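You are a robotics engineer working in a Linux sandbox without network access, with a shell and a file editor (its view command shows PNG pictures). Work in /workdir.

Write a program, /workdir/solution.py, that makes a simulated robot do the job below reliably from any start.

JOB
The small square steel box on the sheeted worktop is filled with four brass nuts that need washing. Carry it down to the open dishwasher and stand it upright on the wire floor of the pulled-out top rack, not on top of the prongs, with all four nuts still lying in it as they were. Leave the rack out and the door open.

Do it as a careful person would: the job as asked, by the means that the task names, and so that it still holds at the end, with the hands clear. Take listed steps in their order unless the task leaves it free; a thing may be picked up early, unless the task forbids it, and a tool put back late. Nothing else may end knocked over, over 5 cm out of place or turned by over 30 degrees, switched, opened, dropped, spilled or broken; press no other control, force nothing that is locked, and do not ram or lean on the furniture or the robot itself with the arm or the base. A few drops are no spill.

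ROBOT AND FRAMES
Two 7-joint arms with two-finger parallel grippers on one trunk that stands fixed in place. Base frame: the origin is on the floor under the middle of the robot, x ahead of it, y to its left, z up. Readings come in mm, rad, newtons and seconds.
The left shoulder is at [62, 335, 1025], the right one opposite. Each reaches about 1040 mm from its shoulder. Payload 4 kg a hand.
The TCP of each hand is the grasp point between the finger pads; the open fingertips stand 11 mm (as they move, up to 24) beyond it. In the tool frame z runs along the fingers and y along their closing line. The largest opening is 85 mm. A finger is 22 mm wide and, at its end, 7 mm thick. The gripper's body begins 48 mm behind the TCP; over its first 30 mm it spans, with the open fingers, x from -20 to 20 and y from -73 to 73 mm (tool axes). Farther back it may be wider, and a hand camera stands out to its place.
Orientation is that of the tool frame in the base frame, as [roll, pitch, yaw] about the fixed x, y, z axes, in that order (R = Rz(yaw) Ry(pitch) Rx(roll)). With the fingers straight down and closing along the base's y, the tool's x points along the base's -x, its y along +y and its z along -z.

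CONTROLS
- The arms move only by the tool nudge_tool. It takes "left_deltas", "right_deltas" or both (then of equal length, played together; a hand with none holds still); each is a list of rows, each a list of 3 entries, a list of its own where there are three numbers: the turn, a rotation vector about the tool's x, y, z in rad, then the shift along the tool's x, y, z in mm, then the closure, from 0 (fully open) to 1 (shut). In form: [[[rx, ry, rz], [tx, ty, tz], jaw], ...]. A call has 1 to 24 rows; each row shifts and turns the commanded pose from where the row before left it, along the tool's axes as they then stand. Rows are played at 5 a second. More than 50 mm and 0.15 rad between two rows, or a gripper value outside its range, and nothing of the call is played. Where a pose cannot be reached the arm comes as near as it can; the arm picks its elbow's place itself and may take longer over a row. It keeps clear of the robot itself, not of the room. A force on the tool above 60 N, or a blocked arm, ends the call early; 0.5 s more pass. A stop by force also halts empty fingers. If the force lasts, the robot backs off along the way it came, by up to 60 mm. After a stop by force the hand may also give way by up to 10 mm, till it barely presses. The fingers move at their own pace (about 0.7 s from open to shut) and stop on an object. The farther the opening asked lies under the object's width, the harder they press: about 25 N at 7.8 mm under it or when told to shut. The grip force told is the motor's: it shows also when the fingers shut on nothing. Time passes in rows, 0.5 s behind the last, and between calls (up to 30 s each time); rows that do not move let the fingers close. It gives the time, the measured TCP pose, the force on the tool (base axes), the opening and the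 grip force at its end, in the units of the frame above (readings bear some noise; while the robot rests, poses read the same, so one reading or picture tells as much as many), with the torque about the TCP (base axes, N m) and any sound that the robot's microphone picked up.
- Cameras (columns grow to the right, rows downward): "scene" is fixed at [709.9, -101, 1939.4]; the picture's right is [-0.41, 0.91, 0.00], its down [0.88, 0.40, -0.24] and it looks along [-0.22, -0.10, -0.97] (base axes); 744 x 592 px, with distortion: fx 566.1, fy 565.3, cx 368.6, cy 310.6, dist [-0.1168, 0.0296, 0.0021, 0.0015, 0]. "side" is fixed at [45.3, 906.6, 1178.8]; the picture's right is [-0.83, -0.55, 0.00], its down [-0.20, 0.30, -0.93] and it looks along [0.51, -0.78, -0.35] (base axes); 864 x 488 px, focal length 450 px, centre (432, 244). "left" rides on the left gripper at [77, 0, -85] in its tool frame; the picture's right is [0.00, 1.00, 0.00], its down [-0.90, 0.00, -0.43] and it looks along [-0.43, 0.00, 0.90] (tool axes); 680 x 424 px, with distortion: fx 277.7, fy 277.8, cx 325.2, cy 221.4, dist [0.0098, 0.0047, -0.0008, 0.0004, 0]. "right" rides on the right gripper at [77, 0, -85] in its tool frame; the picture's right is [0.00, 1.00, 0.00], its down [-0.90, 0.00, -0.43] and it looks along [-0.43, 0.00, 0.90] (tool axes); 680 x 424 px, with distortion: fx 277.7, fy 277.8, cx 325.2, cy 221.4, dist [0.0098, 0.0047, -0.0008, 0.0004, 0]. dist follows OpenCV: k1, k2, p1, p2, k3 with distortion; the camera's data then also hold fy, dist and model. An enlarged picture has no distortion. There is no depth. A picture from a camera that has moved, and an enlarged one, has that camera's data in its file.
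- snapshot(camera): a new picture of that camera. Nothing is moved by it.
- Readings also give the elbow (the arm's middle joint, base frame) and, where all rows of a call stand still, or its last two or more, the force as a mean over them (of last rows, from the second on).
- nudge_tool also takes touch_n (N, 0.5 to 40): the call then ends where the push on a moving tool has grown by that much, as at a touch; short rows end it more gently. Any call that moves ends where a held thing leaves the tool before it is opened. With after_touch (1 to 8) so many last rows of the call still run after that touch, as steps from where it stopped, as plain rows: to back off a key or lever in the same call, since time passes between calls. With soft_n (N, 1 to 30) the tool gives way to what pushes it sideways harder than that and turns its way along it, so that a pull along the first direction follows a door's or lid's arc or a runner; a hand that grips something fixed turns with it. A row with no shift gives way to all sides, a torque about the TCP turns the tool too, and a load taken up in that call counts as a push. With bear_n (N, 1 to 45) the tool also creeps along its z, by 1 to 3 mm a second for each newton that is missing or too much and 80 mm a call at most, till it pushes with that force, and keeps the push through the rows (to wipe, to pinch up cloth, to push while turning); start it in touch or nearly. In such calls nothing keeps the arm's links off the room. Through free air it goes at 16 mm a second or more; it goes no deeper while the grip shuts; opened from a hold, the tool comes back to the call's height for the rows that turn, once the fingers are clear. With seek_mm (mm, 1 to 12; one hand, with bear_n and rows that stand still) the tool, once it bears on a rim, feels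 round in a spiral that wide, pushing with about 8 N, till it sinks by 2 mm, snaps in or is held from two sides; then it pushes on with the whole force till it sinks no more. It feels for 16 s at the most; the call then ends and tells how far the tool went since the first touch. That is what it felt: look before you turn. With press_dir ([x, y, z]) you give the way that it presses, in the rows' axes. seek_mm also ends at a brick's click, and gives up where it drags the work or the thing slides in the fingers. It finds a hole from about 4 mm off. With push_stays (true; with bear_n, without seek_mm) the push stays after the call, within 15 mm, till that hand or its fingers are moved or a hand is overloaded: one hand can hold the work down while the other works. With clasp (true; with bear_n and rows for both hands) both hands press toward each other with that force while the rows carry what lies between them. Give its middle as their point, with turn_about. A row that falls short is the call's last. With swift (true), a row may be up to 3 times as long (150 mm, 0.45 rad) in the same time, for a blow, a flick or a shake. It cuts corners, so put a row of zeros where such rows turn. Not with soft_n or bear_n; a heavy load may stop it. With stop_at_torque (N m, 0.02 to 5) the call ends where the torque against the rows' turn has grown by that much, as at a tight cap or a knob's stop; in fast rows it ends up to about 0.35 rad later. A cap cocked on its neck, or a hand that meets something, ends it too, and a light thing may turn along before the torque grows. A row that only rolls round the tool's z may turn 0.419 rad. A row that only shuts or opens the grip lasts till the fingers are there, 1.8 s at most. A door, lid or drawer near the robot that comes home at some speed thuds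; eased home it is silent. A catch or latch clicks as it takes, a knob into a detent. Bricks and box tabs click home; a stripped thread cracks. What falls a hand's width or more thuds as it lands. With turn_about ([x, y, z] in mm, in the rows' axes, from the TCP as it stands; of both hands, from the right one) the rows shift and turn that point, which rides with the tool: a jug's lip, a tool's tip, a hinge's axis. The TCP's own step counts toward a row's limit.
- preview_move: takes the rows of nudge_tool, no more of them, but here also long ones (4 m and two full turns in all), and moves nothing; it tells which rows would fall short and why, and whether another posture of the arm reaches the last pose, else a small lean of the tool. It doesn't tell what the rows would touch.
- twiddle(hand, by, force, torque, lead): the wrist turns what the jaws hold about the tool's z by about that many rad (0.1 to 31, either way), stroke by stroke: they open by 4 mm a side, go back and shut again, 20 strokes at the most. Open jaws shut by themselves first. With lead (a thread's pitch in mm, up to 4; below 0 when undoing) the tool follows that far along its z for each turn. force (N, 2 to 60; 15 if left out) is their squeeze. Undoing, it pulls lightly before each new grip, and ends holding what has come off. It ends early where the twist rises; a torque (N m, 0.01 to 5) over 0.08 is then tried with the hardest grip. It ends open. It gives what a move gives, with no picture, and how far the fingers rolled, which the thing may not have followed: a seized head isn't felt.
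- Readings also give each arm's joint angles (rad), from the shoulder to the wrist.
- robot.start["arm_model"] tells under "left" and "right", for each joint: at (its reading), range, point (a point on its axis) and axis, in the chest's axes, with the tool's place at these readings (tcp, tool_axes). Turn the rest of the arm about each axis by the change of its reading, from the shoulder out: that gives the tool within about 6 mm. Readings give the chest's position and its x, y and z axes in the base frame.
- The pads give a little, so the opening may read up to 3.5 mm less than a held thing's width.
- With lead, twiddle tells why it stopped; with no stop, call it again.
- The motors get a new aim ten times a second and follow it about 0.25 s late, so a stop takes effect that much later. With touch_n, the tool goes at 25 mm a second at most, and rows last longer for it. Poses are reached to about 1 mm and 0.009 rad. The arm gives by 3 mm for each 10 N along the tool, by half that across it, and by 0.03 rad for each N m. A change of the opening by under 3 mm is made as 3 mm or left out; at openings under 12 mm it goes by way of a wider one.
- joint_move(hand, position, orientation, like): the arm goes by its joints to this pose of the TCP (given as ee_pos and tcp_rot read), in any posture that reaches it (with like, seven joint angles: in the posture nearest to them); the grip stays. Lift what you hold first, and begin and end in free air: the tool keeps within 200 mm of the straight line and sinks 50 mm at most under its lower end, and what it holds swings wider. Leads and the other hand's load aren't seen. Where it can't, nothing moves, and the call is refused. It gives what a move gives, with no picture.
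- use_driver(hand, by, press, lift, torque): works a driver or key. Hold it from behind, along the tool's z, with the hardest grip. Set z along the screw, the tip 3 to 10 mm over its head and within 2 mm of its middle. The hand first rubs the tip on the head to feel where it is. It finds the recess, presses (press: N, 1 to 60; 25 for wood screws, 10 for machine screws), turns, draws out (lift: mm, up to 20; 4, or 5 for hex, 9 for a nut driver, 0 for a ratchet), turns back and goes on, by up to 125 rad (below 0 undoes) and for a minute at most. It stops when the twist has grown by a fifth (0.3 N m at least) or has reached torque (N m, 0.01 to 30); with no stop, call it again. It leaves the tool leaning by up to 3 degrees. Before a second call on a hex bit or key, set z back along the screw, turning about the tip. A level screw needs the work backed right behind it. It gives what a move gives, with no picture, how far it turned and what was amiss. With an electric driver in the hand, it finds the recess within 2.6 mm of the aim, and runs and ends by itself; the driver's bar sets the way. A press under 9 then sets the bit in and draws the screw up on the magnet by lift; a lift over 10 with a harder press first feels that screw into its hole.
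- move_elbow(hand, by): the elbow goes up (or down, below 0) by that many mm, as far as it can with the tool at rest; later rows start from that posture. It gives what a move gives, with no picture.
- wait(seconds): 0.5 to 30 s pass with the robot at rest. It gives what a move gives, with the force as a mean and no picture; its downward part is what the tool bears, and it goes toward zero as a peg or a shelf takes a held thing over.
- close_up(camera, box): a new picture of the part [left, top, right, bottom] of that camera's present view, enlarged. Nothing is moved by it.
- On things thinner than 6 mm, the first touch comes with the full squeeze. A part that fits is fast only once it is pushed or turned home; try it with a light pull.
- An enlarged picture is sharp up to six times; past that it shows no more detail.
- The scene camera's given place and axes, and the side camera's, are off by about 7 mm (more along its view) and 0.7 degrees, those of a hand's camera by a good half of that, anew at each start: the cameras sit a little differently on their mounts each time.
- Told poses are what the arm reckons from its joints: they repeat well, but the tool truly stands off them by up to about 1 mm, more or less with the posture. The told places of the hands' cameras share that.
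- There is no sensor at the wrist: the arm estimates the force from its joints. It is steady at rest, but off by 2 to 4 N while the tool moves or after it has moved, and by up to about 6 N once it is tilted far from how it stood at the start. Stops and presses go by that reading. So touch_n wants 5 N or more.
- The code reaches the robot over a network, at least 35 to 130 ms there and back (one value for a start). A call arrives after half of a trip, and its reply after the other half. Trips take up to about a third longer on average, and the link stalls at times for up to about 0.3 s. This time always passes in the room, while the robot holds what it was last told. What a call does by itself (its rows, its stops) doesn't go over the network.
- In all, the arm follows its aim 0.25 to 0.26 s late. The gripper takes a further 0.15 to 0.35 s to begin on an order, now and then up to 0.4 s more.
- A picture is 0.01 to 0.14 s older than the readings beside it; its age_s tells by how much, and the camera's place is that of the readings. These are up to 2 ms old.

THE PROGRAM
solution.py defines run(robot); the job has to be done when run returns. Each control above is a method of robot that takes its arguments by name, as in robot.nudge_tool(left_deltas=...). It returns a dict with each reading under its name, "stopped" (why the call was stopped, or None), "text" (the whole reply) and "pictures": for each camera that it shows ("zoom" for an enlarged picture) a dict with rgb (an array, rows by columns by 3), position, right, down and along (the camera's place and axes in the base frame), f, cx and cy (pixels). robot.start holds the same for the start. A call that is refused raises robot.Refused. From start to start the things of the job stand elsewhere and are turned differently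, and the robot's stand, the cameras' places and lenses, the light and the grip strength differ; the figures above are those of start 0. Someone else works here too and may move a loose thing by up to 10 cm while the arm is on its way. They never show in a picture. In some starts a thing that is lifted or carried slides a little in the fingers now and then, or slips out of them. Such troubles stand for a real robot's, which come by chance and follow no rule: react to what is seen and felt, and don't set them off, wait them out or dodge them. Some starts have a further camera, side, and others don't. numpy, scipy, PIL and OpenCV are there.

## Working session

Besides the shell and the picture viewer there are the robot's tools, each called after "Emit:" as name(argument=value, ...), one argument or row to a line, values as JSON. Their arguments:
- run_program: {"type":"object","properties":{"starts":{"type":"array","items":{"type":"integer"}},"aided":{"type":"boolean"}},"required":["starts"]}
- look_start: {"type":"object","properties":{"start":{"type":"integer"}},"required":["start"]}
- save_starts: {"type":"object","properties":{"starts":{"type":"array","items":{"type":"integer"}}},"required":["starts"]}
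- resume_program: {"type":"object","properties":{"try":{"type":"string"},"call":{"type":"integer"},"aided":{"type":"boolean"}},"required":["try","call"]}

Start 0 reads:
time_s: 0.0
left_ee_pos: [341.2, 158.5, 1198.5]
left_tcp_rot: [-3.141, 0.0, -3.142]
left_contact_force: [0.0, 0.0, 0.0]
left_moment: [0.0, 0.0, 0.0]
left_opening: 85.1
left_gripper_force: 0.1
left_joint angles: [0.452, 0.054, -0.099, 1.314, 0.005, 1.773, 2.59]
left_elbow: [82.1, 325.2, 1444.9]
right_ee_pos: [294.8, -586.1, 1103.3]
right_tcp_rot: [3.141, 0.002, 3.14]
right_contact_force: [0.0, 0.0, 0.0]
right_moment: [0.0, 0.0, 0.0]
right_opening: 85.1
right_gripper_force: 0.1
right_joint angles: [-0.897, 0.084, -0.07, 1.588, 0.005, 1.47, -2.316]
right_elbow: [77.9, -360.0, 1443.8]
chest position: [0.0, -0.1, 1024.9]
chest axes: [[1.0, 0.0004, 0.0], [-0.0004, 1.0, 0.0], [0.0, 0.0, 1.0]]
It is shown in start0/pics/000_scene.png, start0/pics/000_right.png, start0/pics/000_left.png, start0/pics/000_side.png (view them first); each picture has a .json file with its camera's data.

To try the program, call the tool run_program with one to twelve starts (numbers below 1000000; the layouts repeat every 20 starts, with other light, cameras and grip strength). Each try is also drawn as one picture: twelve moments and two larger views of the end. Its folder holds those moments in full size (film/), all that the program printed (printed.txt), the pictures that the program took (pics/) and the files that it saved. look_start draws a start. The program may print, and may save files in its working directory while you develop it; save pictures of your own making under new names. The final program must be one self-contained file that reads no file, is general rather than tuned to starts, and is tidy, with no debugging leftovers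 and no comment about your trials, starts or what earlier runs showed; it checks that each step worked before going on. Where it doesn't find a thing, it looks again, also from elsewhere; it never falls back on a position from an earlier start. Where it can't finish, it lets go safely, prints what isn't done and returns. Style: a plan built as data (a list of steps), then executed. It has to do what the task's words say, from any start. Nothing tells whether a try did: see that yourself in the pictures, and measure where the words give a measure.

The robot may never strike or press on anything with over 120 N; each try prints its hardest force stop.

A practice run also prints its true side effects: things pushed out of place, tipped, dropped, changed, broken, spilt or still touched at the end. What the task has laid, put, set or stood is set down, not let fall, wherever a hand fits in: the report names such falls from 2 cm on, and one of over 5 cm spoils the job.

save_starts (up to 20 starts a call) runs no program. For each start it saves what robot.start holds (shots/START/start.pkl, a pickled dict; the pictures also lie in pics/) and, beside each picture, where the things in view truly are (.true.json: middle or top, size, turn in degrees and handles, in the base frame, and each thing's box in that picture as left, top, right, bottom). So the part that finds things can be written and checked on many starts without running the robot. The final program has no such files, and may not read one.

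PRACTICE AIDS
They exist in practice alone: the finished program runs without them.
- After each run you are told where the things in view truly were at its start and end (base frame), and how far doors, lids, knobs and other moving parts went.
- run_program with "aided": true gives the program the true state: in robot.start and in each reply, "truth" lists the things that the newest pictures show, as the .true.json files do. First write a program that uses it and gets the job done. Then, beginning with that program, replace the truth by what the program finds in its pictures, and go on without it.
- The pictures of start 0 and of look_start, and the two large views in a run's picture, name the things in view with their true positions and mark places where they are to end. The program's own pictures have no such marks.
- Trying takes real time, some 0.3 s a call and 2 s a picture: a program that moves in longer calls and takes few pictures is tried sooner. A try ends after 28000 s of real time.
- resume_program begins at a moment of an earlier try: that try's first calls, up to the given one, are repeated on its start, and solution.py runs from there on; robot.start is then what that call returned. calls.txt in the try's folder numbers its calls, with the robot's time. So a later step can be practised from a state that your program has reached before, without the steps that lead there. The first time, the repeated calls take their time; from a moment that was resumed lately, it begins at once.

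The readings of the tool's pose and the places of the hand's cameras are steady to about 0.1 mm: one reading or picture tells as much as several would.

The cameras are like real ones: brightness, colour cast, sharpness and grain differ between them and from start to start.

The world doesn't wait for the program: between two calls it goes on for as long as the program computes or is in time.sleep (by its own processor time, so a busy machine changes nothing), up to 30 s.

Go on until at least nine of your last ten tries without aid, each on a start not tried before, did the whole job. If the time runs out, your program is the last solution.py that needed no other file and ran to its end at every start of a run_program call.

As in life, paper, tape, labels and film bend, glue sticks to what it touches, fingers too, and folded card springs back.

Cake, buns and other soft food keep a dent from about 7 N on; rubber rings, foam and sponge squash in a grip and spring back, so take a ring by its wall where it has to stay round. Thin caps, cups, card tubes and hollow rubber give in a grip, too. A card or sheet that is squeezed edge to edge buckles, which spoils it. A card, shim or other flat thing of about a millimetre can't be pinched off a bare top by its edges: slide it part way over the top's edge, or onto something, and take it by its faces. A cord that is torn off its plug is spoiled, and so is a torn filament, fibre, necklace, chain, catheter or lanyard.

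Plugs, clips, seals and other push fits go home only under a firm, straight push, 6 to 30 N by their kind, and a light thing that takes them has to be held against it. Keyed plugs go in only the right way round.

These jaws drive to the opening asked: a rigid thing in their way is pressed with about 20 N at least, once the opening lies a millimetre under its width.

```bash
cd /workdir; ls -laR . | head -50; for f in start0/pics/*.json; do echo $f; cat $f; echo; done; nproc; python3 -c "import cv2, scipy, numpy; print(cv2.__version__, scipy.__version__, numpy.__version__)"
```

```text
.:
total 16
drwxr-xr-x  4 agent agent 4096 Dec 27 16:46 .
drwxr-xr-x 22 root  root  4096 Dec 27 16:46 ..
drwxr-xr-x  2 agent agent 4096 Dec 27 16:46 pics
drwxr-xr-x  3 agent agent 4096 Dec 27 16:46 start0

./pics:
total 8
drwxr-xr-x 2 agent agent 4096 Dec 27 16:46 .
drwxr-xr-x 4 agent agent 4096 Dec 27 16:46 ..

./start0:
total 12
drwxr-xr-x 3 agent agent 4096 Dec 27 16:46 .
drwxr-xr-x 4 agent agent 4096 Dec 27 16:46 ..
drwxr-xr-x 2 agent agent 4096 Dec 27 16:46 pics

./start0/pics:
total 2040
drwxr-xr-x 2 agent agent   4096 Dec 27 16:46 .
drwxr-xr-x 3 agent agent   4096 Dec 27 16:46 ..
-rw-r--r-- 1 agent agent    271 Jan  1  1970 000_left.json
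-rw-r--r-- 1 agent agent 365488 Jan  1  1970 000_left.png
-rw-r--r-- 1 agent agent    270 Jan  1  1970 000_right.json
-rw-r--r-- 1 agent agent 371851 Jan  1  1970 000_right.png
-rw-r--r-- 1 agent agent    272 Jan  1  1970 000_scene.json
-rw-r--r-- 1 agent agent 570647 Jan  1  1970 000_scene.png
-rw-r--r-- 1 agent agent    194 Jan  1  1970 000_side.json
-rw-r--r-- 1 agent agent 746369 Jan  1  1970 000_side.png
start0/pics/000_left.json
{"position": [263.6, 158.5, 1283.2], "right": [-0.0008, 1.0, 0.0002], "down": [0.9032, 0.0006, 0.4293], "along": [0.4293, 0.0005, -0.9032], "f": 277.7, "cx": 325.2, "cy": 221.4, "fy": 277.8, "dist": [0.0098, 0.0047, -0.0008, 0.0004, 0], "model": "radial", "age_s": 0.035}
start0/pics/000_right.json
{"position": [217.6, -586.3, 1187.5], "right": [0.0002, 1.0, -0.0004], "down": [0.9027, 0.0, 0.4303], "along": [0.4303, -0.0005, -0.9027], "f": 277.7, "cx": 325.2, "cy": 221.4, "fy": 277.8, "dist": [0.0098, 0.0047, -0.0008, 0.0004, 0], "model": "radial", "age_s": 0.019}
start0/pics/000_scene.json
{"position": [709.9, -101.0, 1939.4], "right": [-0.4143, 0.9102, 0.0], "down": [0.8829, 0.4018, -0.243], "along": [-0.2212, -0.1007, -0.97], "f": 566.1, "cx": 368.6, "cy": 310.6, "fy": 565.3, "dist": [-0.1168, 0.0296, 0.0021, 0.0015, 0], "model": "radial", "age_s": 0.111}
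start0/pics/000_side.json
{"position": [45.3, 906.6, 1178.8], "right": [-0.8348, -0.5505, 0.0], "down": [-0.1954, 0.2964, -0.9349], "along": [0.5147, -0.7804, -0.355], "f": 449.9, "cx": 432.0, "cy": 244.0, "age_s": 0.11}
2
4.12.0 1.16.1 2.3.5
```

View /workdir/start0/pics/000_scene.png

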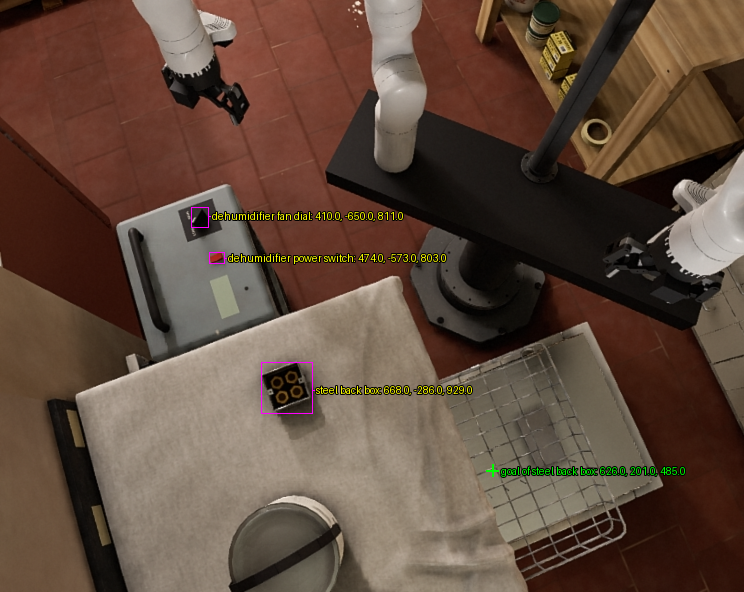

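View /workdir/start0/pics/000_right.png

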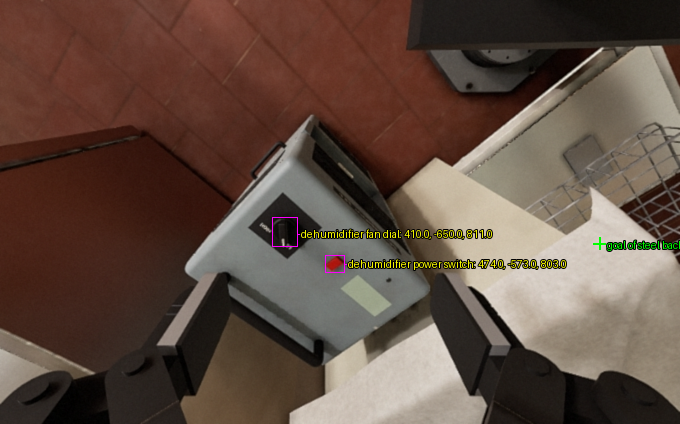

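View /workdir/start0/pics/000_left.png

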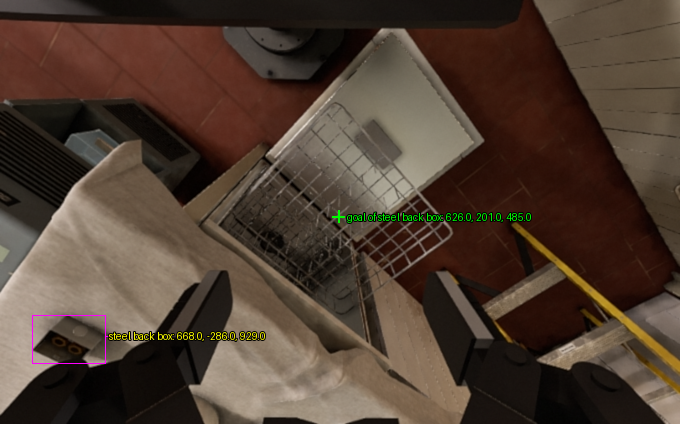

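View /workdir/start0/pics/000_side.png

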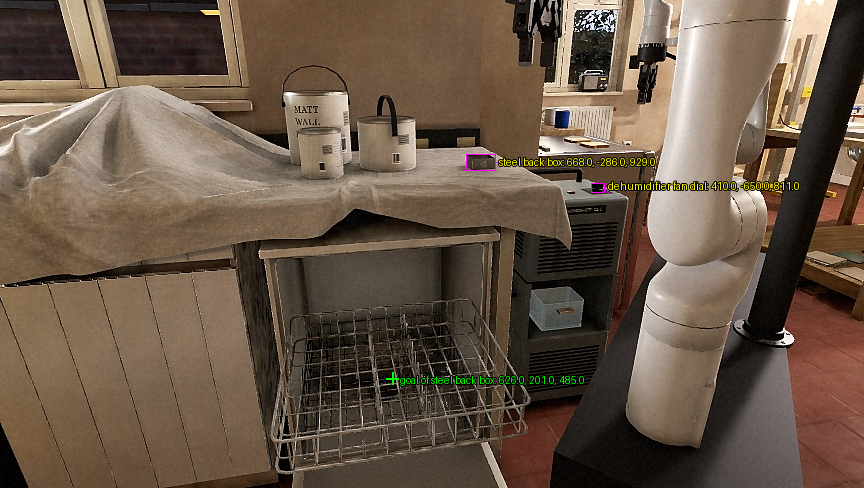

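Emit:
save_starts(
  starts=[0,1,2,3,4,5,6,7,8,9,10,11,12,13,14,15,16,17,18,19],
)

```text
shots/0: start.pkl, pics/000_scene.true.json, pics/000_right.true.json, pics/000_left.true.json, pics/000_side.true.json
shots/1: start.pkl, pics/000_scene.true.json, pics/000_right.true.json, pics/000_left.true.json, pics/000_side.true.json
shots/2: start.pkl, pics/000_scene.true.json, pics/000_right.true.json, pics/000_left.true.json, pics/000_side.true.json
shots/3: start.pkl, pics/000_scene.true.json, pics/000_right.true.json, pics/000_left.true.json, pics/000_side.true.json
shots/4: start.pkl, pics/000_scene.true.json, pics/000_right.true.json, pics/000_left.true.json, pics/000_side.true.json
shots/5: start.pkl, pics/000_scene.true.json, pics/000_right.true.json, pics/000_left.true.json, pics/000_side.true.json
shots/6: start.pkl, pics/000_scene.true.json, pics/000_right.true.json, pics/000_left.true.json, pics/000_side.true.json
shots/7: start.pkl, pics/000_scene.true.json, pics/000_right.true.json, pics/000_left.true.json, pics/000_side.true.json
shots/8: start.pkl, pics/000_scene.true.json, pics/000_right.true.json, pics/000_left.true.json, pics/000_side.true.json
shots/9: start.pkl, pics/000_scene.true.json, pics/000_right.true.json, pics/000_left.true.json, pics/000_side.true.json
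shots/10: start.pkl, pics/000_scene.true.json, pics/000_right.true.json, pics/000_left.true.json, pics/000_side.true.json
shots/11: start.pkl, pics/000_scene.true.json, pics/000_right.true.json, pics/000_left.true.json, pics/000_side.true.json
shots/12: start.pkl, pics/000_scene.true.json, pics/000_right.true.json, pics/000_left.true.json, pics/000_side.true.json
shots/13: start.pkl, pics/000_scene.true.json, pics/000_right.true.json, pics/000_left.true.json, pics/000_side.true.json
shots/14: start.pkl, pics/000_scene.true.json, pics/000_right.true.json, pics/000_left.true.json, pics/000_side.true.json
shots/15: start.pkl, pics/000_scene.true.json, pics/000_right.true.json, pics/000_left.true.json, pics/000_side.true.json
shots/16: start.pkl, pics/000_scene.true.json, pics/000_right.true.json, pics/000_left.true.json, pics/000_side.true.json
shots/17: start.pkl, pics/000_scene.true.json, pics/000_right.true.json, pics/000_left.true.json, pics/000_side.true.json
shots/18: start.pkl, pics/000_scene.true.json, pics/000_right.true.json, pics/000_left.true.json, pics/000_side.true.json
shots/19: start.pkl, pics/000_scene.true.json, pics/000_right.true.json, pics/000_left.true.json, pics/000_side.true.json
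```

```bash
cd /workdir; ls -R shots/0; for f in shots/0/pics/*.true.json; do echo $f; cat $f; echo; done; python3 -c "
import pickle, numpy as np
d=pickle.load(open('shots/0/start.pkl','rb'))
for k,v in d.items():
    if k=='pictures':
        for c,p in v.items(): print(c,{a:(b.shape if a=='rgb' else b) for a,b in p.items()})
    else: print(k,repr(v))
"
```

```text
shots/0:
pics
start.pkl

shots/0/pics:
000_left.json
000_left.png
000_left.true.json
000_right.json
000_right.png
000_right.true.json
000_scene.json
000_scene.png
000_scene.true.json
000_side.json
000_side.png
000_side.true.json
shots/0/pics/000_left.true.json
{"time_s": 0.0, "things": [{"name": "steel back box", "centre": [668.0, -286.0, 929.0], "size": [70.0, 70.0, 35.0], "yaw": -45.0, "tilt": 0, "foot_top_z": [912.0, 947.0], "box": [32, 315, 105, 363]}, {"name": "top dishwasher rack floor", "top": [626.0, 201.0, 485.0], "size": [487.0, 446.0], "yaw": -135.0}, {"name": "dehumidifier fan dial", "centre": [410.0, -650.0, 811.0], "handles": [[410.0, -650.0, 819.0]], "moves": "turns", "axis": [0.0, 0.0, -1.0], "pivot": [410.0, -650.0, 800.0], "now": 0.0, "shut_open": [0.0, 90.0]}, {"name": "dehumidifier power switch", "centre": [474.0, -573.0, 803.0], "handles": [[475.0, -573.0, 806.0]], "moves": "turns", "axis": [-0.71, -0.71, 0.0], "pivot": [474.0, -573.0, 800.0], "now": -12.0, "shut_open": [-12.0, 12.0]}]}
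shots/0/pics/000_right.true.json
{"time_s": 0.0, "things": [{"name": "steel back box", "centre": [668.0, -286.0, 929.0], "size": [70.0, 70.0, 35.0], "yaw": -45.0, "tilt": 0, "foot_top_z": [912.0, 947.0]}, {"name": "top dishwasher rack floor", "top": [626.0, 201.0, 485.0], "size": [487.0, 446.0], "yaw": -135.0}, {"name": "dehumidifier fan dial", "centre": [410.0, -650.0, 811.0], "handles": [[410.0, -650.0, 819.0]], "moves": "turns", "axis": [0.0, 0.0, -1.0], "pivot": [410.0, -650.0, 800.0], "now": 0.0, "shut_open": [0.0, 90.0], "box": [272, 217, 297, 246]}, {"name": "dehumidifier power switch", "centre": [474.0, -573.0, 803.0], "handles": [[475.0, -573.0, 806.0]], "moves": "turns", "axis": [-0.71, -0.71, 0.0], "pivot": [474.0, -573.0, 800.0], "now": -12.0, "shut_open": [-12.0, 12.0], "box": [325, 255, 344, 272]}]}
shots/0/pics/000_scene.true.json
{"time_s": 0.0, "things": [{"name": "steel back box", "centre": [668.0, -286.0, 929.0], "size": [70.0, 70.0, 35.0], "yaw": -45.0, "tilt": 0, "foot_top_z": [912.0, 947.0], "box": [261, 362, 312, 413]}, {"name": "top dishwasher rack floor", "top": [626.0, 201.0, 485.0], "size": [487.0, 446.0], "yaw": -135.0}, {"name": "dehumidifier fan dial", "centre": [410.0, -650.0, 811.0], "handles": [[410.0, -650.0, 819.0]], "moves": "turns", "axis": [0.0, 0.0, -1.0], "pivot": [410.0, -650.0, 800.0], "now": 0.0, "shut_open": [0.0, 90.0], "box": [191, 207, 208, 227]}, {"name": "dehumidifier power switch", "centre": [474.0, -573.0, 803.0], "handles": [[475.0, -573.0, 806.0]], "moves": "turns", "axis": [-0.71, -0.71, 0.0], "pivot": [474.0, -573.0, 800.0], "now": -12.0, "shut_open": [-12.0, 12.0], "box": [209, 252, 224, 263]}]}
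shots/0/pics/000_side.true.json
{"time_s": 0.0, "things": [{"name": "steel back box", "centre": [668.0, -286.0, 929.0], "size": [70.0, 70.0, 35.0], "yaw": -45.0, "tilt": 0, "foot_top_z": [912.0, 947.0], "box": [466, 154, 495, 170]}, {"name": "top dishwasher rack floor", "top": [626.0, 201.0, 485.0], "size": [487.0, 446.0], "yaw": -135.0}, {"name": "dehumidifier fan dial", "centre": [410.0, -650.0, 811.0], "handles": [[410.0, -650.0, 819.0]], "moves": "turns", "axis": [0.0, 0.0, -1.0], "pivot": [410.0, -650.0, 800.0], "now": 0.0, "shut_open": [0.0, 90.0], "box": [591, 183, 604, 192]}, {"name": "dehumidifier power switch", "centre": [474.0, -573.0, 803.0], "handles": [[475.0, -573.0, 806.0]], "moves": "turns", "axis": [-0.71, -0.71, 0.0], "pivot": [474.0, -573.0, 800.0], "now": -12.0, "shut_open": [-12.0, 12.0]}]}
stopped None
text 'time_s: 0.0\nleft_ee_pos: [341.2, 158.5, 1198.5]\nleft_tcp_rot: [-3.141, 0.0, -3.142]\nleft_contact_force: [0.0, 0.0, 0.0]\nleft_moment: [0.0, 0.0, 0.0]\nleft_opening: 85.1\nleft_gripper_force: 0.1\nleft_joint angles: [0.452, 0.054, -0.099, 1.314, 0.005, 1.773, 2.59]\nleft_elbow: [82.1, 325.2, 1444.9]\nright_ee_pos: [294.8, -586.1, 1103.3]\nright_tcp_rot: [3.141, 0.002, 3.14]\nright_contact_force: [0.0, 0.0, 0.0]\nright_moment: [0.0, 0.0, 0.0]\nright_opening: 85.1\nright_gripper_force: 0.1\nright_joint angles: [-0.897, 0.084, -0.07, 1.588, 0.005, 1.47, -2.316]\nright_elbow: [77.9, -360.0, 1443.8]\nchest position: [0.0, -0.1, 1024.9]\nchest axes: [[1.0, 0.0004, 0.0], [-0.0004, 1.0, 0.0], [0.0, 0.0, 1.0]]'
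time_s 0.0
left_ee_pos [341.2, 158.5, 1198.5]
left_tcp_rot [-3.141, 0.0, -3.142]
left_contact_force [0.0, 0.0, 0.0]
left_moment [0.0, 0.0, 0.0]
left_opening 85.1
left_gripper_force 0.1
left_joint angles [0.452, 0.054, -0.099, 1.314, 0.005, 1.773, 2.59]
left_elbow [82.1, 325.2, 1444.9]
right_ee_pos [294.8, -586.1, 1103.3]
right_tcp_rot [3.141, 0.002, 3.14]
right_contact_force [0.0, 0.0, 0.0]
right_moment [0.0, 0.0, 0.0]
right_opening 85.1
right_gripper_force 0.1
right_joint angles [-0.897, 0.084, -0.07, 1.588, 0.005, 1.47, -2.316]
right_elbow [77.9, -360.0, 1443.8]
chest position [0.0, -0.1, 1024.9]
chest axes [[1.0, 0.0004, 0.0], [-0.0004, 1.0, 0.0], [0.0, 0.0, 1.0]]
scene {'position': array([ 709.9, -101. , 1939.4]), 'right': array([-0.4143,  0.9102,  0.    ]), 'down': array([ 0.8829,  0.4018, -0.243 ]), 'along': array([-0.2212, -0.1007, -0.97  ]), 'f': 566.1, 'cx': 368.6, 'cy': 310.6, 'fy': 565.3, 'dist': array([-0.1168,  0.0296,  0.0021,  0.0015,  0.    ]), 'model': 'radial', 'age_s': 0.111, 'rgb': (592, 744, 3)}
right {'position': array([ 217.6, -586.3, 1187.5]), 'right': array([ 2.e-04,  1.e+00, -4.e-04]), 'down': array([0.9027, 0.    , 0.4303]), 'along': array([ 4.303e-01, -5.000e-04, -9.027e-01]), 'f': 277.7, 'cx': 325.2, 'cy': 221.4, 'fy': 277.8, 'dist': array([ 0.0098,  0.0047, -0.0008,  0.0004,  0.    ]), 'model': 'radial', 'age_s': 0.019, 'rgb': (424, 680, 3)}
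left {'position': array([ 263.6,  158.5, 1283.2]), 'right': array([-8.e-04,  1.e+00,  2.e-04]), 'down': array([9.032e-01, 6.000e-04, 4.293e-01]), 'along': array([ 4.293e-01,  5.000e-04, -9.032e-01]), 'f': 277.7, 'cx': 325.2, 'cy': 221.4, 'fy': 277.8, 'dist': array([ 0.0098,  0.0047, -0.0008,  0.0004,  0.    ]), 'model': 'radial', 'age_s': 0.035, 'rgb': (424, 680, 3)}
side {'position': array([  45.3,  906.6, 1178.8]), 'right': array([-0.8348, -0.5505,  0.    ]), 'down': array([-0.1954,  0.2964, -0.9349]), 'along': array([ 0.5147, -0.7804, -0.355 ]), 'f': 449.9, 'cx': 432.0, 'cy': 244.0, 'age_s': 0.11, 'rgb': (488, 864, 3)}
arm_model {'left': {'at': [0.45256, 0.05463, -0.09966, 1.31458, 0.00559, 1.77308, 2.59059], 'range': [[-3.05433, 3.05433], [-2.19911, 2.19911], [-3.05433, 3.05433], [0.03491, 2.53073], [-3.05433, 3.05433], [-2.04204, 2.04204], [-3.05433, 3.05433]], 'point': [[60.0, 330.0, -128.4], [62.4, 334.8, 0.0], [75.5, 335.5, 210.1], [82.5, 325.1, 420.2], [253.1, 212.8, 462.0], [341.4, 158.3, 483.3], [341.3, 158.2, 315.8]], 'axis': [[0.0, 0.0, -1.0], [0.4372, 0.8994, 0.0], [0.0491, -0.0239, 0.9985], [0.5245, 0.8514, -0.0054], [0.8347, -0.5129, 0.2006], [0.5235, 0.852, 0.0], [-0.0003, 0.0003, -1.0]], 'slides': [False, False, False, False, False, False, False], 'tcp': [341.2, 158.2, 173.8], 'tool_axes': [[-1.0, -0.0001, 0.0003], [-0.0001, 1.0, 0.0003], [-0.0003, 0.0003, -1.0]]}, 'right': {'at': [-0.8978, 0.08343, -0.07034, 1.58755, 0.00541, 1.46974, -2.3157], 'range': [[-3.05433, 3.05433], [-2.19911, 2.19911], [-3.05433, 3.05433], [0.03491, 2.53073], [-3.05433, 3.05433], [-2.04204, 2.04204], [-3.05433, 3.05433]], 'point': [[60.0, -330.0, -128.4], [55.8, -333.4, 0.0], [61.7, -351.0, 209.6], [77.4, -360.4, 419.3], [222.5, -508.8, 398.6], [294.0, -586.2, 388.0], [294.3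, -586.2, 220.5]], 'axis': [[0.0, 0.0, 1.0], [0.782, 0.6233, 0.0], [-0.052, 0.0652, -0.9965], [0.7364, 0.6766, 0.0059], [-0.6736, 0.7323, 0.0998], [0.736, 0.677, 0.0005], [-0.0011, 0.0005, 1.0]], 'slides': [False, False, False, False, False, False, False], 'tcp': [294.4, -586.3, 78.5], 'tool_axes': [[-1.0, 0.0013, -0.0011], [0.0013, 1.0, -0.0005], [0.0011, -0.0005, -1.0]]}}
```

```bash
cd /workdir; cat > summ.py <<'E'
import pickle, json, numpy as np, cv2
for s in range(20):
    d=pickle.load(open(f'shots/{s}/start.pkl','rb'))
    t=json.load(open(f'shots/{s}/pics/000_scene.true.json'))['things']
    b=[x for x in t if x['name'].startswith('steel')][0]
    r=[x for x in t if 'rack' in x['name']][0]
    print(s,'box',b['centre'],b['size'],b['yaw'],b['foot_top_z'],b.get('box'),'rack',r['top'],r['size'],r['yaw'], [x['name'] for x in t if x is not b and x is not r])
    print('    L',d['left_ee_pos'],d['left_tcp_rot'],'R',d['right_ee_pos'],d['right_tcp_rot'],'chest',d['chest position'],list(d['pictures']), d['pictures']['scene']['position'], d['pictures']['scene']['rgb'].shape, d['pictures']['left']['rgb'].shape,d['pictures']['left']['f'])
for cam in ['scene','side','left','right']:
  for k in range(0,20,10):
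    ims=[]
    for s in range(k,k+10):
        d=pickle.load(open(f'shots/{s}/start.pkl','rb'))
        if cam in d['pictures']:
            im=d['pictures'][cam]['rgb'][:,:,::-1]
            sc=min(500/im.shape[1],400/im.shape[0])
            im=cv2.resize(im,None,fx=sc,fy=sc,interpolation=cv2.INTER_AREA)
        else: im=np.zeros((10,10,3),np.uint8)
        c=np.zeros((400,500,3),np.uint8); c[:im.shape[0],:im.shape[1]]=im
        cv2.putText(c,str(s),(5,25),0,0.9,(0,255,255),2)
        ims.append(c)
    ims+= [np.zeros_like(c)]*2
    cv2.imwrite(f'pics/m_{cam}_{k}.png',np.vstack([np.hstack(ims[i:i+4]) for i in range(0,12,4)]))
E
python3 summ.py
```

```text
0 box [668.0, -286.0, 929.0] [70.0, 70.0, 35.0] -45.0 [912.0, 947.0] [261, 362, 312, 413] rack [626.0, 201.0, 485.0] [487.0, 446.0] -135.0 ['dehumidifier fan dial', 'dehumidifier power switch']
    L [341.2, 158.5, 1198.5] [-3.141, 0.0, -3.142] R [294.8, -586.1, 1103.3] [3.141, 0.002, 3.14] chest [0.0, -0.1, 1024.9] ['scene', 'right', 'left', 'side'] [ 709.9 -101.  1939.4] (592, 744, 3) (424, 680, 3) 277.7
1 box [627.0, -245.0, 929.0] [70.0, 70.0, 35.0] -45.0 [912.0, 947.0] [263, 380, 320, 439] rack [591.0, 236.0, 485.0] [487.0, 446.0] -135.0 ['dehumidifier fan dial', 'dehumidifier power switch']
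    L [427.9, 168.9, 1102.9] [-3.142, 0.0, -3.141] R [313.4, -571.7, 1179.4] [3.141, 0.0, -3.141] chest [-0.1, -0.0, 1024.8] ['scene', 'right', 'left', 'side'] [ 764.   -33.1 1928.2] (592, 744, 3) (424, 680, 3) 277.7
2 box [587.0, -276.0, 929.0] [70.0, 70.0, 35.0] -45.0 [912.0, 947.0] [276, 204, 328, 253] rack [591.0, 166.0, 485.0] [487.0, 446.0] -135.0 ['brass cap nut', 'brass cap nut', 'brass cap nut', 'brass cap nut', 'paint tin handle']
    L [354.3, 126.9, 1170.1] [3.141, 0.0, 3.142] R [405.5, -217.5, 1172.6] [-3.14, 0.002, -3.142] chest [0.1, -0.1, 1024.8] ['scene', 'right', 'left', 'side'] [ 447.4  429.2 1779. ] (592, 744, 3) (424, 680, 3) 277.7
3 box [665.0, -212.0, 929.0] [70.0, 70.0, 35.0] -45.0 [912.0, 947.0] [233, 346, 280, 396] rack [626.0, 272.0, 485.0] [487.0, 446.0] -135.0 ['dehumidifier fan dial', 'dehumidifier power switch']
    L [350.8, 135.7, 1195.0] [-3.14, 0.001, 3.141] R [323.2, -558.9, 1103.2] [-3.141, 0.0, 3.141] chest [-0.1, 0.1, 1024.6] ['scene', 'right', 'left', 'side'] [ 810.5  122.8 1912.2] (592, 744, 3) (424, 680, 3) 277.7
4 box [620.0, -237.0, 929.0] [70.0, 70.0, 35.0] -45.0 [912.0, 947.0] [286, 383, 338, 436] rack [591.0, 236.0, 485.0] [487.0, 446.0] -135.0 ['dehumidifier fan dial', 'dehumidifier power switch']
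    L [330.5, 179.4, 1215.5] [3.142, 0.0, 3.142] R [314.9, -570.5, 1203.6] [-3.14, 0.002, 3.141] chest [-0.0, 0.1, 1024.8] ['scene', 'right', 'left', 'side'] [ 702.4 -103.8 1951.9] (592, 744, 3) (424, 680, 3) 277.7
5 box [594.0, -212.0, 929.0] [70.0, 70.0, 35.0] -45.0 [912.0, 947.0] [220, 228, 273, 280] rack [591.0, 236.0, 485.0] [487.0, 446.0] -135.0 ['brass cap nut', 'brass cap nut', 'brass cap nut', 'brass cap nut', 'paint tin handle', 'paint tin']
    L [352.3, 129.9, 1163.2] [-3.14, 0.0, 3.14] R [438.8, -137.3, 1135.7] [-3.141, 0.0, -3.14] chest [0.0, 0.0, 1024.8] ['scene', 'right', 'left', 'side'] [ 878.7  308.4 1779.4] (592, 744, 3) (424, 680, 3) 277.7
6 box [595.0, -284.0, 929.0] [70.0, 70.0, 35.0] -45.0 [912.0, 947.0] [221, 265, 270, 312] rack [591.0, 165.0, 485.0] [487.0, 446.0] -135.0 ['brass cap nut', 'brass cap nut', 'brass cap nut', 'brass cap nut']
    L [365.3, 90.5, 1142.7] [3.142, 0.002, -3.141] R [345.3, -148.5, 1197.7] [3.141, 0.0, 3.14] chest [0.1, -0.0, 1024.9] ['scene', 'right', 'left', 'side'] [ 789.6  237.2 1806.4] (592, 744, 3) (424, 680, 3) 277.7
7 box [636.0, -183.0, 929.0] [70.0, 70.0, 35.0] -45.0 [912.0, 947.0] [252, 364, 292, 405] rack [626.0, 272.0, 485.0] [487.0, 446.0] -135.0 ['dehumidifier fan dial', 'dehumidifier power switch']
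    L [324.0, 189.9, 1197.2] [3.142, 0.0, 3.141] R [330.9, -551.3, 1173.9] [-3.142, 0.0, 3.141] chest [-0.1, 0.0, 1024.9] ['scene', 'right', 'left', 'side'] [ 696.4  125.6 1953.9] (592, 744, 3) (424, 680, 3) 277.7
8 box [573.0, -262.0, 929.0] [70.0, 70.0, 35.0] -45.0 [912.0, 947.0] [438, 194, 480, 248] rack [556.0, 201.0, 485.0] [487.0, 446.0] -135.0 ['brass cap nut', 'brass cap nut', 'brass cap nut', 'brass cap nut', 'paint tin handle']
    L [445.5, 113.5, 1102.9] [-3.141, 0.0, -3.141] R [343.1, -154.3, 1203.2] [3.14, 0.0, -3.142] chest [-0.0, -0.3, 1024.8] ['scene', 'right', 'left', 'side'] [ 133.4   76.7 1777.2] (592, 744, 3) (424, 680, 3) 277.7
9 box [658.0, -206.0, 929.0] [70.0, 70.0, 35.0] -45.0 [912.0, 947.0] [257, 323, 298, 361] rack [626.0, 272.0, 485.0] [487.0, 446.0] -135.0 ['dehumidifier fan dial', 'dehumidifier power switch']
    L [402.2, 221.9, 1127.3] [-3.142, -0.002, 3.138] R [327.8, -556.3, 1165.6] [3.142, 0.003, -3.139] chest [0.1, -0.0, 1024.9] ['scene', 'right', 'left', 'side'] [ 800.3  274.6 1896.7] (592, 744, 3) (424, 680, 3) 277.7
10 box [513.0, -201.0, 929.0] [70.0, 70.0, 35.0] -45.0 [912.0, 947.0] [225, 287, 274, 339] rack [520.0, 236.0, 485.0] [487.0, 446.0] -135.0 ['brass cap nut', 'brass cap nut', 'brass cap nut', 'brass cap nut', 'paint tin handle', 'paint tin']
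    L [399.0, 229.2, 1171.1] [-3.14, 0.002, -3.14] R [417.7, -191.7, 1103.1] [-3.141, 0.0, 3.141] chest [-0.1, -0.1, 1024.8] ['scene', 'right', 'left', 'side'] [ 809.5  267.9 1788.5] (592, 744, 3) (424, 680, 3) 277.7
11 box [591.0, -279.0, 929.0] [70.0, 70.0, 35.0] -45.0 [912.0, 947.0] [240, 198, 303, 263] rack [556.0, 201.0, 485.0] [487.0, 446.0] -135.0 ['brass cap nut', 'brass cap nut', 'brass cap nut', 'brass cap nut', 'paint tin handle', 'paint tin']
    L [363.6, 94.7, 1164.2] [3.142, -0.004, -3.14] R [424.8, -176.6, 1138.4] [-3.14, 0.0, -3.14] chest [-0.0, -0.1, 1024.7] ['scene', 'right', 'left', 'side'] [ 502.7  175.9 1844. ] (592, 744, 3) (424, 680, 3) 277.7
12 box [602.0, -220.0, 929.0] [70.0, 70.0, 35.0] -45.0 [912.0, 947.0] [268, 363, 315, 411] rack [591.0, 236.0, 485.0] [487.0, 446.0] -135.0 ['dehumidifier fan dial', 'dehumidifier power switch']
    L [414.8, 198.4, 1163.3] [-3.14, 0.002, 3.14] R [317.9, -566.2, 1181.4] [3.142, 0.0, -3.141] chest [-0.1, 0.2, 1024.8] ['scene', 'right', 'left', 'side'] [ 609.3  -64.1 1945.3] (592, 744, 3) (424, 680, 3) 277.7
13 box [562.0, -251.0, 929.0] [70.0, 70.0, 35.0] -45.0 [912.0, 947.0] [193, 262, 258, 328] rack [556.0, 201.0, 485.0] [487.0, 446.0] -135.0 ['brass cap nut', 'brass cap nut', 'brass cap nut', 'brass cap nut']
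    L [355.1, 124.4, 1165.1] [3.141, 0.002, 3.142] R [345.9, -148.4, 1199.0] [3.141, 0.0, 3.141] chest [-0.0, -0.0, 1024.6] ['scene', 'right', 'left', 'side'] [ 663.4   54.4 1845. ] (592, 744, 3) (424, 680, 3) 277.7
14 box [588.0, -277.0, 929.0] [70.0, 70.0, 35.0] -45.0 [912.0, 947.0] [191, 386, 273, 466] rack [591.0, 166.0, 485.0] [487.0, 446.0] -135.0 ['brass cap nut', 'brass cap nut', 'brass cap nut', 'brass cap nut', 'paint tin handle', 'paint tin']
    L [366.3, 85.8, 1137.6] [3.141, 0.0, -3.14] R [417.4, -192.4, 1150.0] [3.141, 0.0, -3.14] chest [0.1, 0.2, 1024.9] ['scene', 'right', 'left', 'side'] [ 612.4 -108.  1841.8] (592, 744, 3) (424, 680, 3) 277.7
15 box [632.0, -250.0, 929.0] [70.0, 70.0, 35.0] -45.0 [912.0, 947.0] [259, 385, 321, 449] rack [591.0, 236.0, 485.0] [487.0, 446.0] -135.0 ['dehumidifier fan dial', 'dehumidifier power switch']
    L [353.6, 125.3, 1169.7] [-3.142, -0.002, 3.14] R [307.6, -573.0, 1144.6] [3.142, 0.0, 3.141] chest [-0.1, 0.2, 1024.8] ['scene', 'right', 'left', 'side'] [ 773.3  -78.5 1907.7] (592, 744, 3) (424, 680, 3) 277.7
16 box [533.0, -222.0, 929.0] [70.0, 70.0, 35.0] -45.0 [912.0, 947.0] [203, 259, 261, 319] rack [520.0, 236.0, 485.0] [487.0, 446.0] -135.0 ['brass cap nut', 'brass cap nut', 'brass cap nut', 'brass cap nut', 'paint tin handle']
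    L [420.9, 185.2, 1158.0] [3.142, 0.002, -3.14] R [347.0, -144.8, 1200.4] [-3.142, -0.002, -3.141] chest [0.1, 0.0, 1025.0] ['scene', 'right', 'left', 'side'] [ 838.2  212.9 1783.3] (592, 744, 3) (424, 680, 3) 277.7
17 box [625.0, -243.0, 929.0] [70.0, 70.0, 35.0] -45.0 [912.0, 947.0] [292, 201, 343, 251] rack [626.0, 201.0, 485.0] [487.0, 446.0] -135.0 ['dehumidifier fan dial', 'dehumidifier power switch']
    L [426.5, 172.1, 1139.4] [3.141, 0.0, -3.14] R [307.1, -578.2, 1166.0] [-3.141, 0.0, -3.142] chest [-0.0, 0.0, 1024.8] ['scene', 'right', 'left', 'side'] [ 390.3  372.6 1886.5] (592, 744, 3) (424, 680, 3) 277.7
18 box [643.0, -190.0, 929.0] [70.0, 70.0, 35.0] -45.0 [912.0, 947.0] [255, 363, 300, 409] rack [626.0, 272.0, 485.0] [487.0, 446.0] -135.0 ['dehumidifier fan dial', 'dehumidifier power switch']
    L [333.5, 174.7, 1177.8] [3.141, 0.0, -3.14] R [330.3, -552.3, 1170.6] [-3.141, 0.0, 3.141] chest [-0.2, -0.1, 1024.8] ['scene', 'right', 'left', 'side'] [ 638.1    4.9 1967.2] (592, 744, 3) (424, 680, 3) 277.7
19 box [683.0, -230.0, 929.0] [70.0, 70.0, 35.0] -45.0 [912.0, 947.0] [256, 357, 302, 402] rack [662.0, 236.0, 485.0] [487.0, 446.0] -135.0 ['dehumidifier fan dial', 'dehumidifier power switch']
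    L [333.8, 172.9, 1209.0] [3.141, 0.0, 3.141] R [312.9, -569.3, 1103.3] [3.142, 0.0, 3.142] chest [0.1, 0.1, 1024.7] ['scene', 'right', 'left', 'side'] [ 652.6  -49.4 1965.1] (592, 744, 3) (424, 680, 3) 277.7
```

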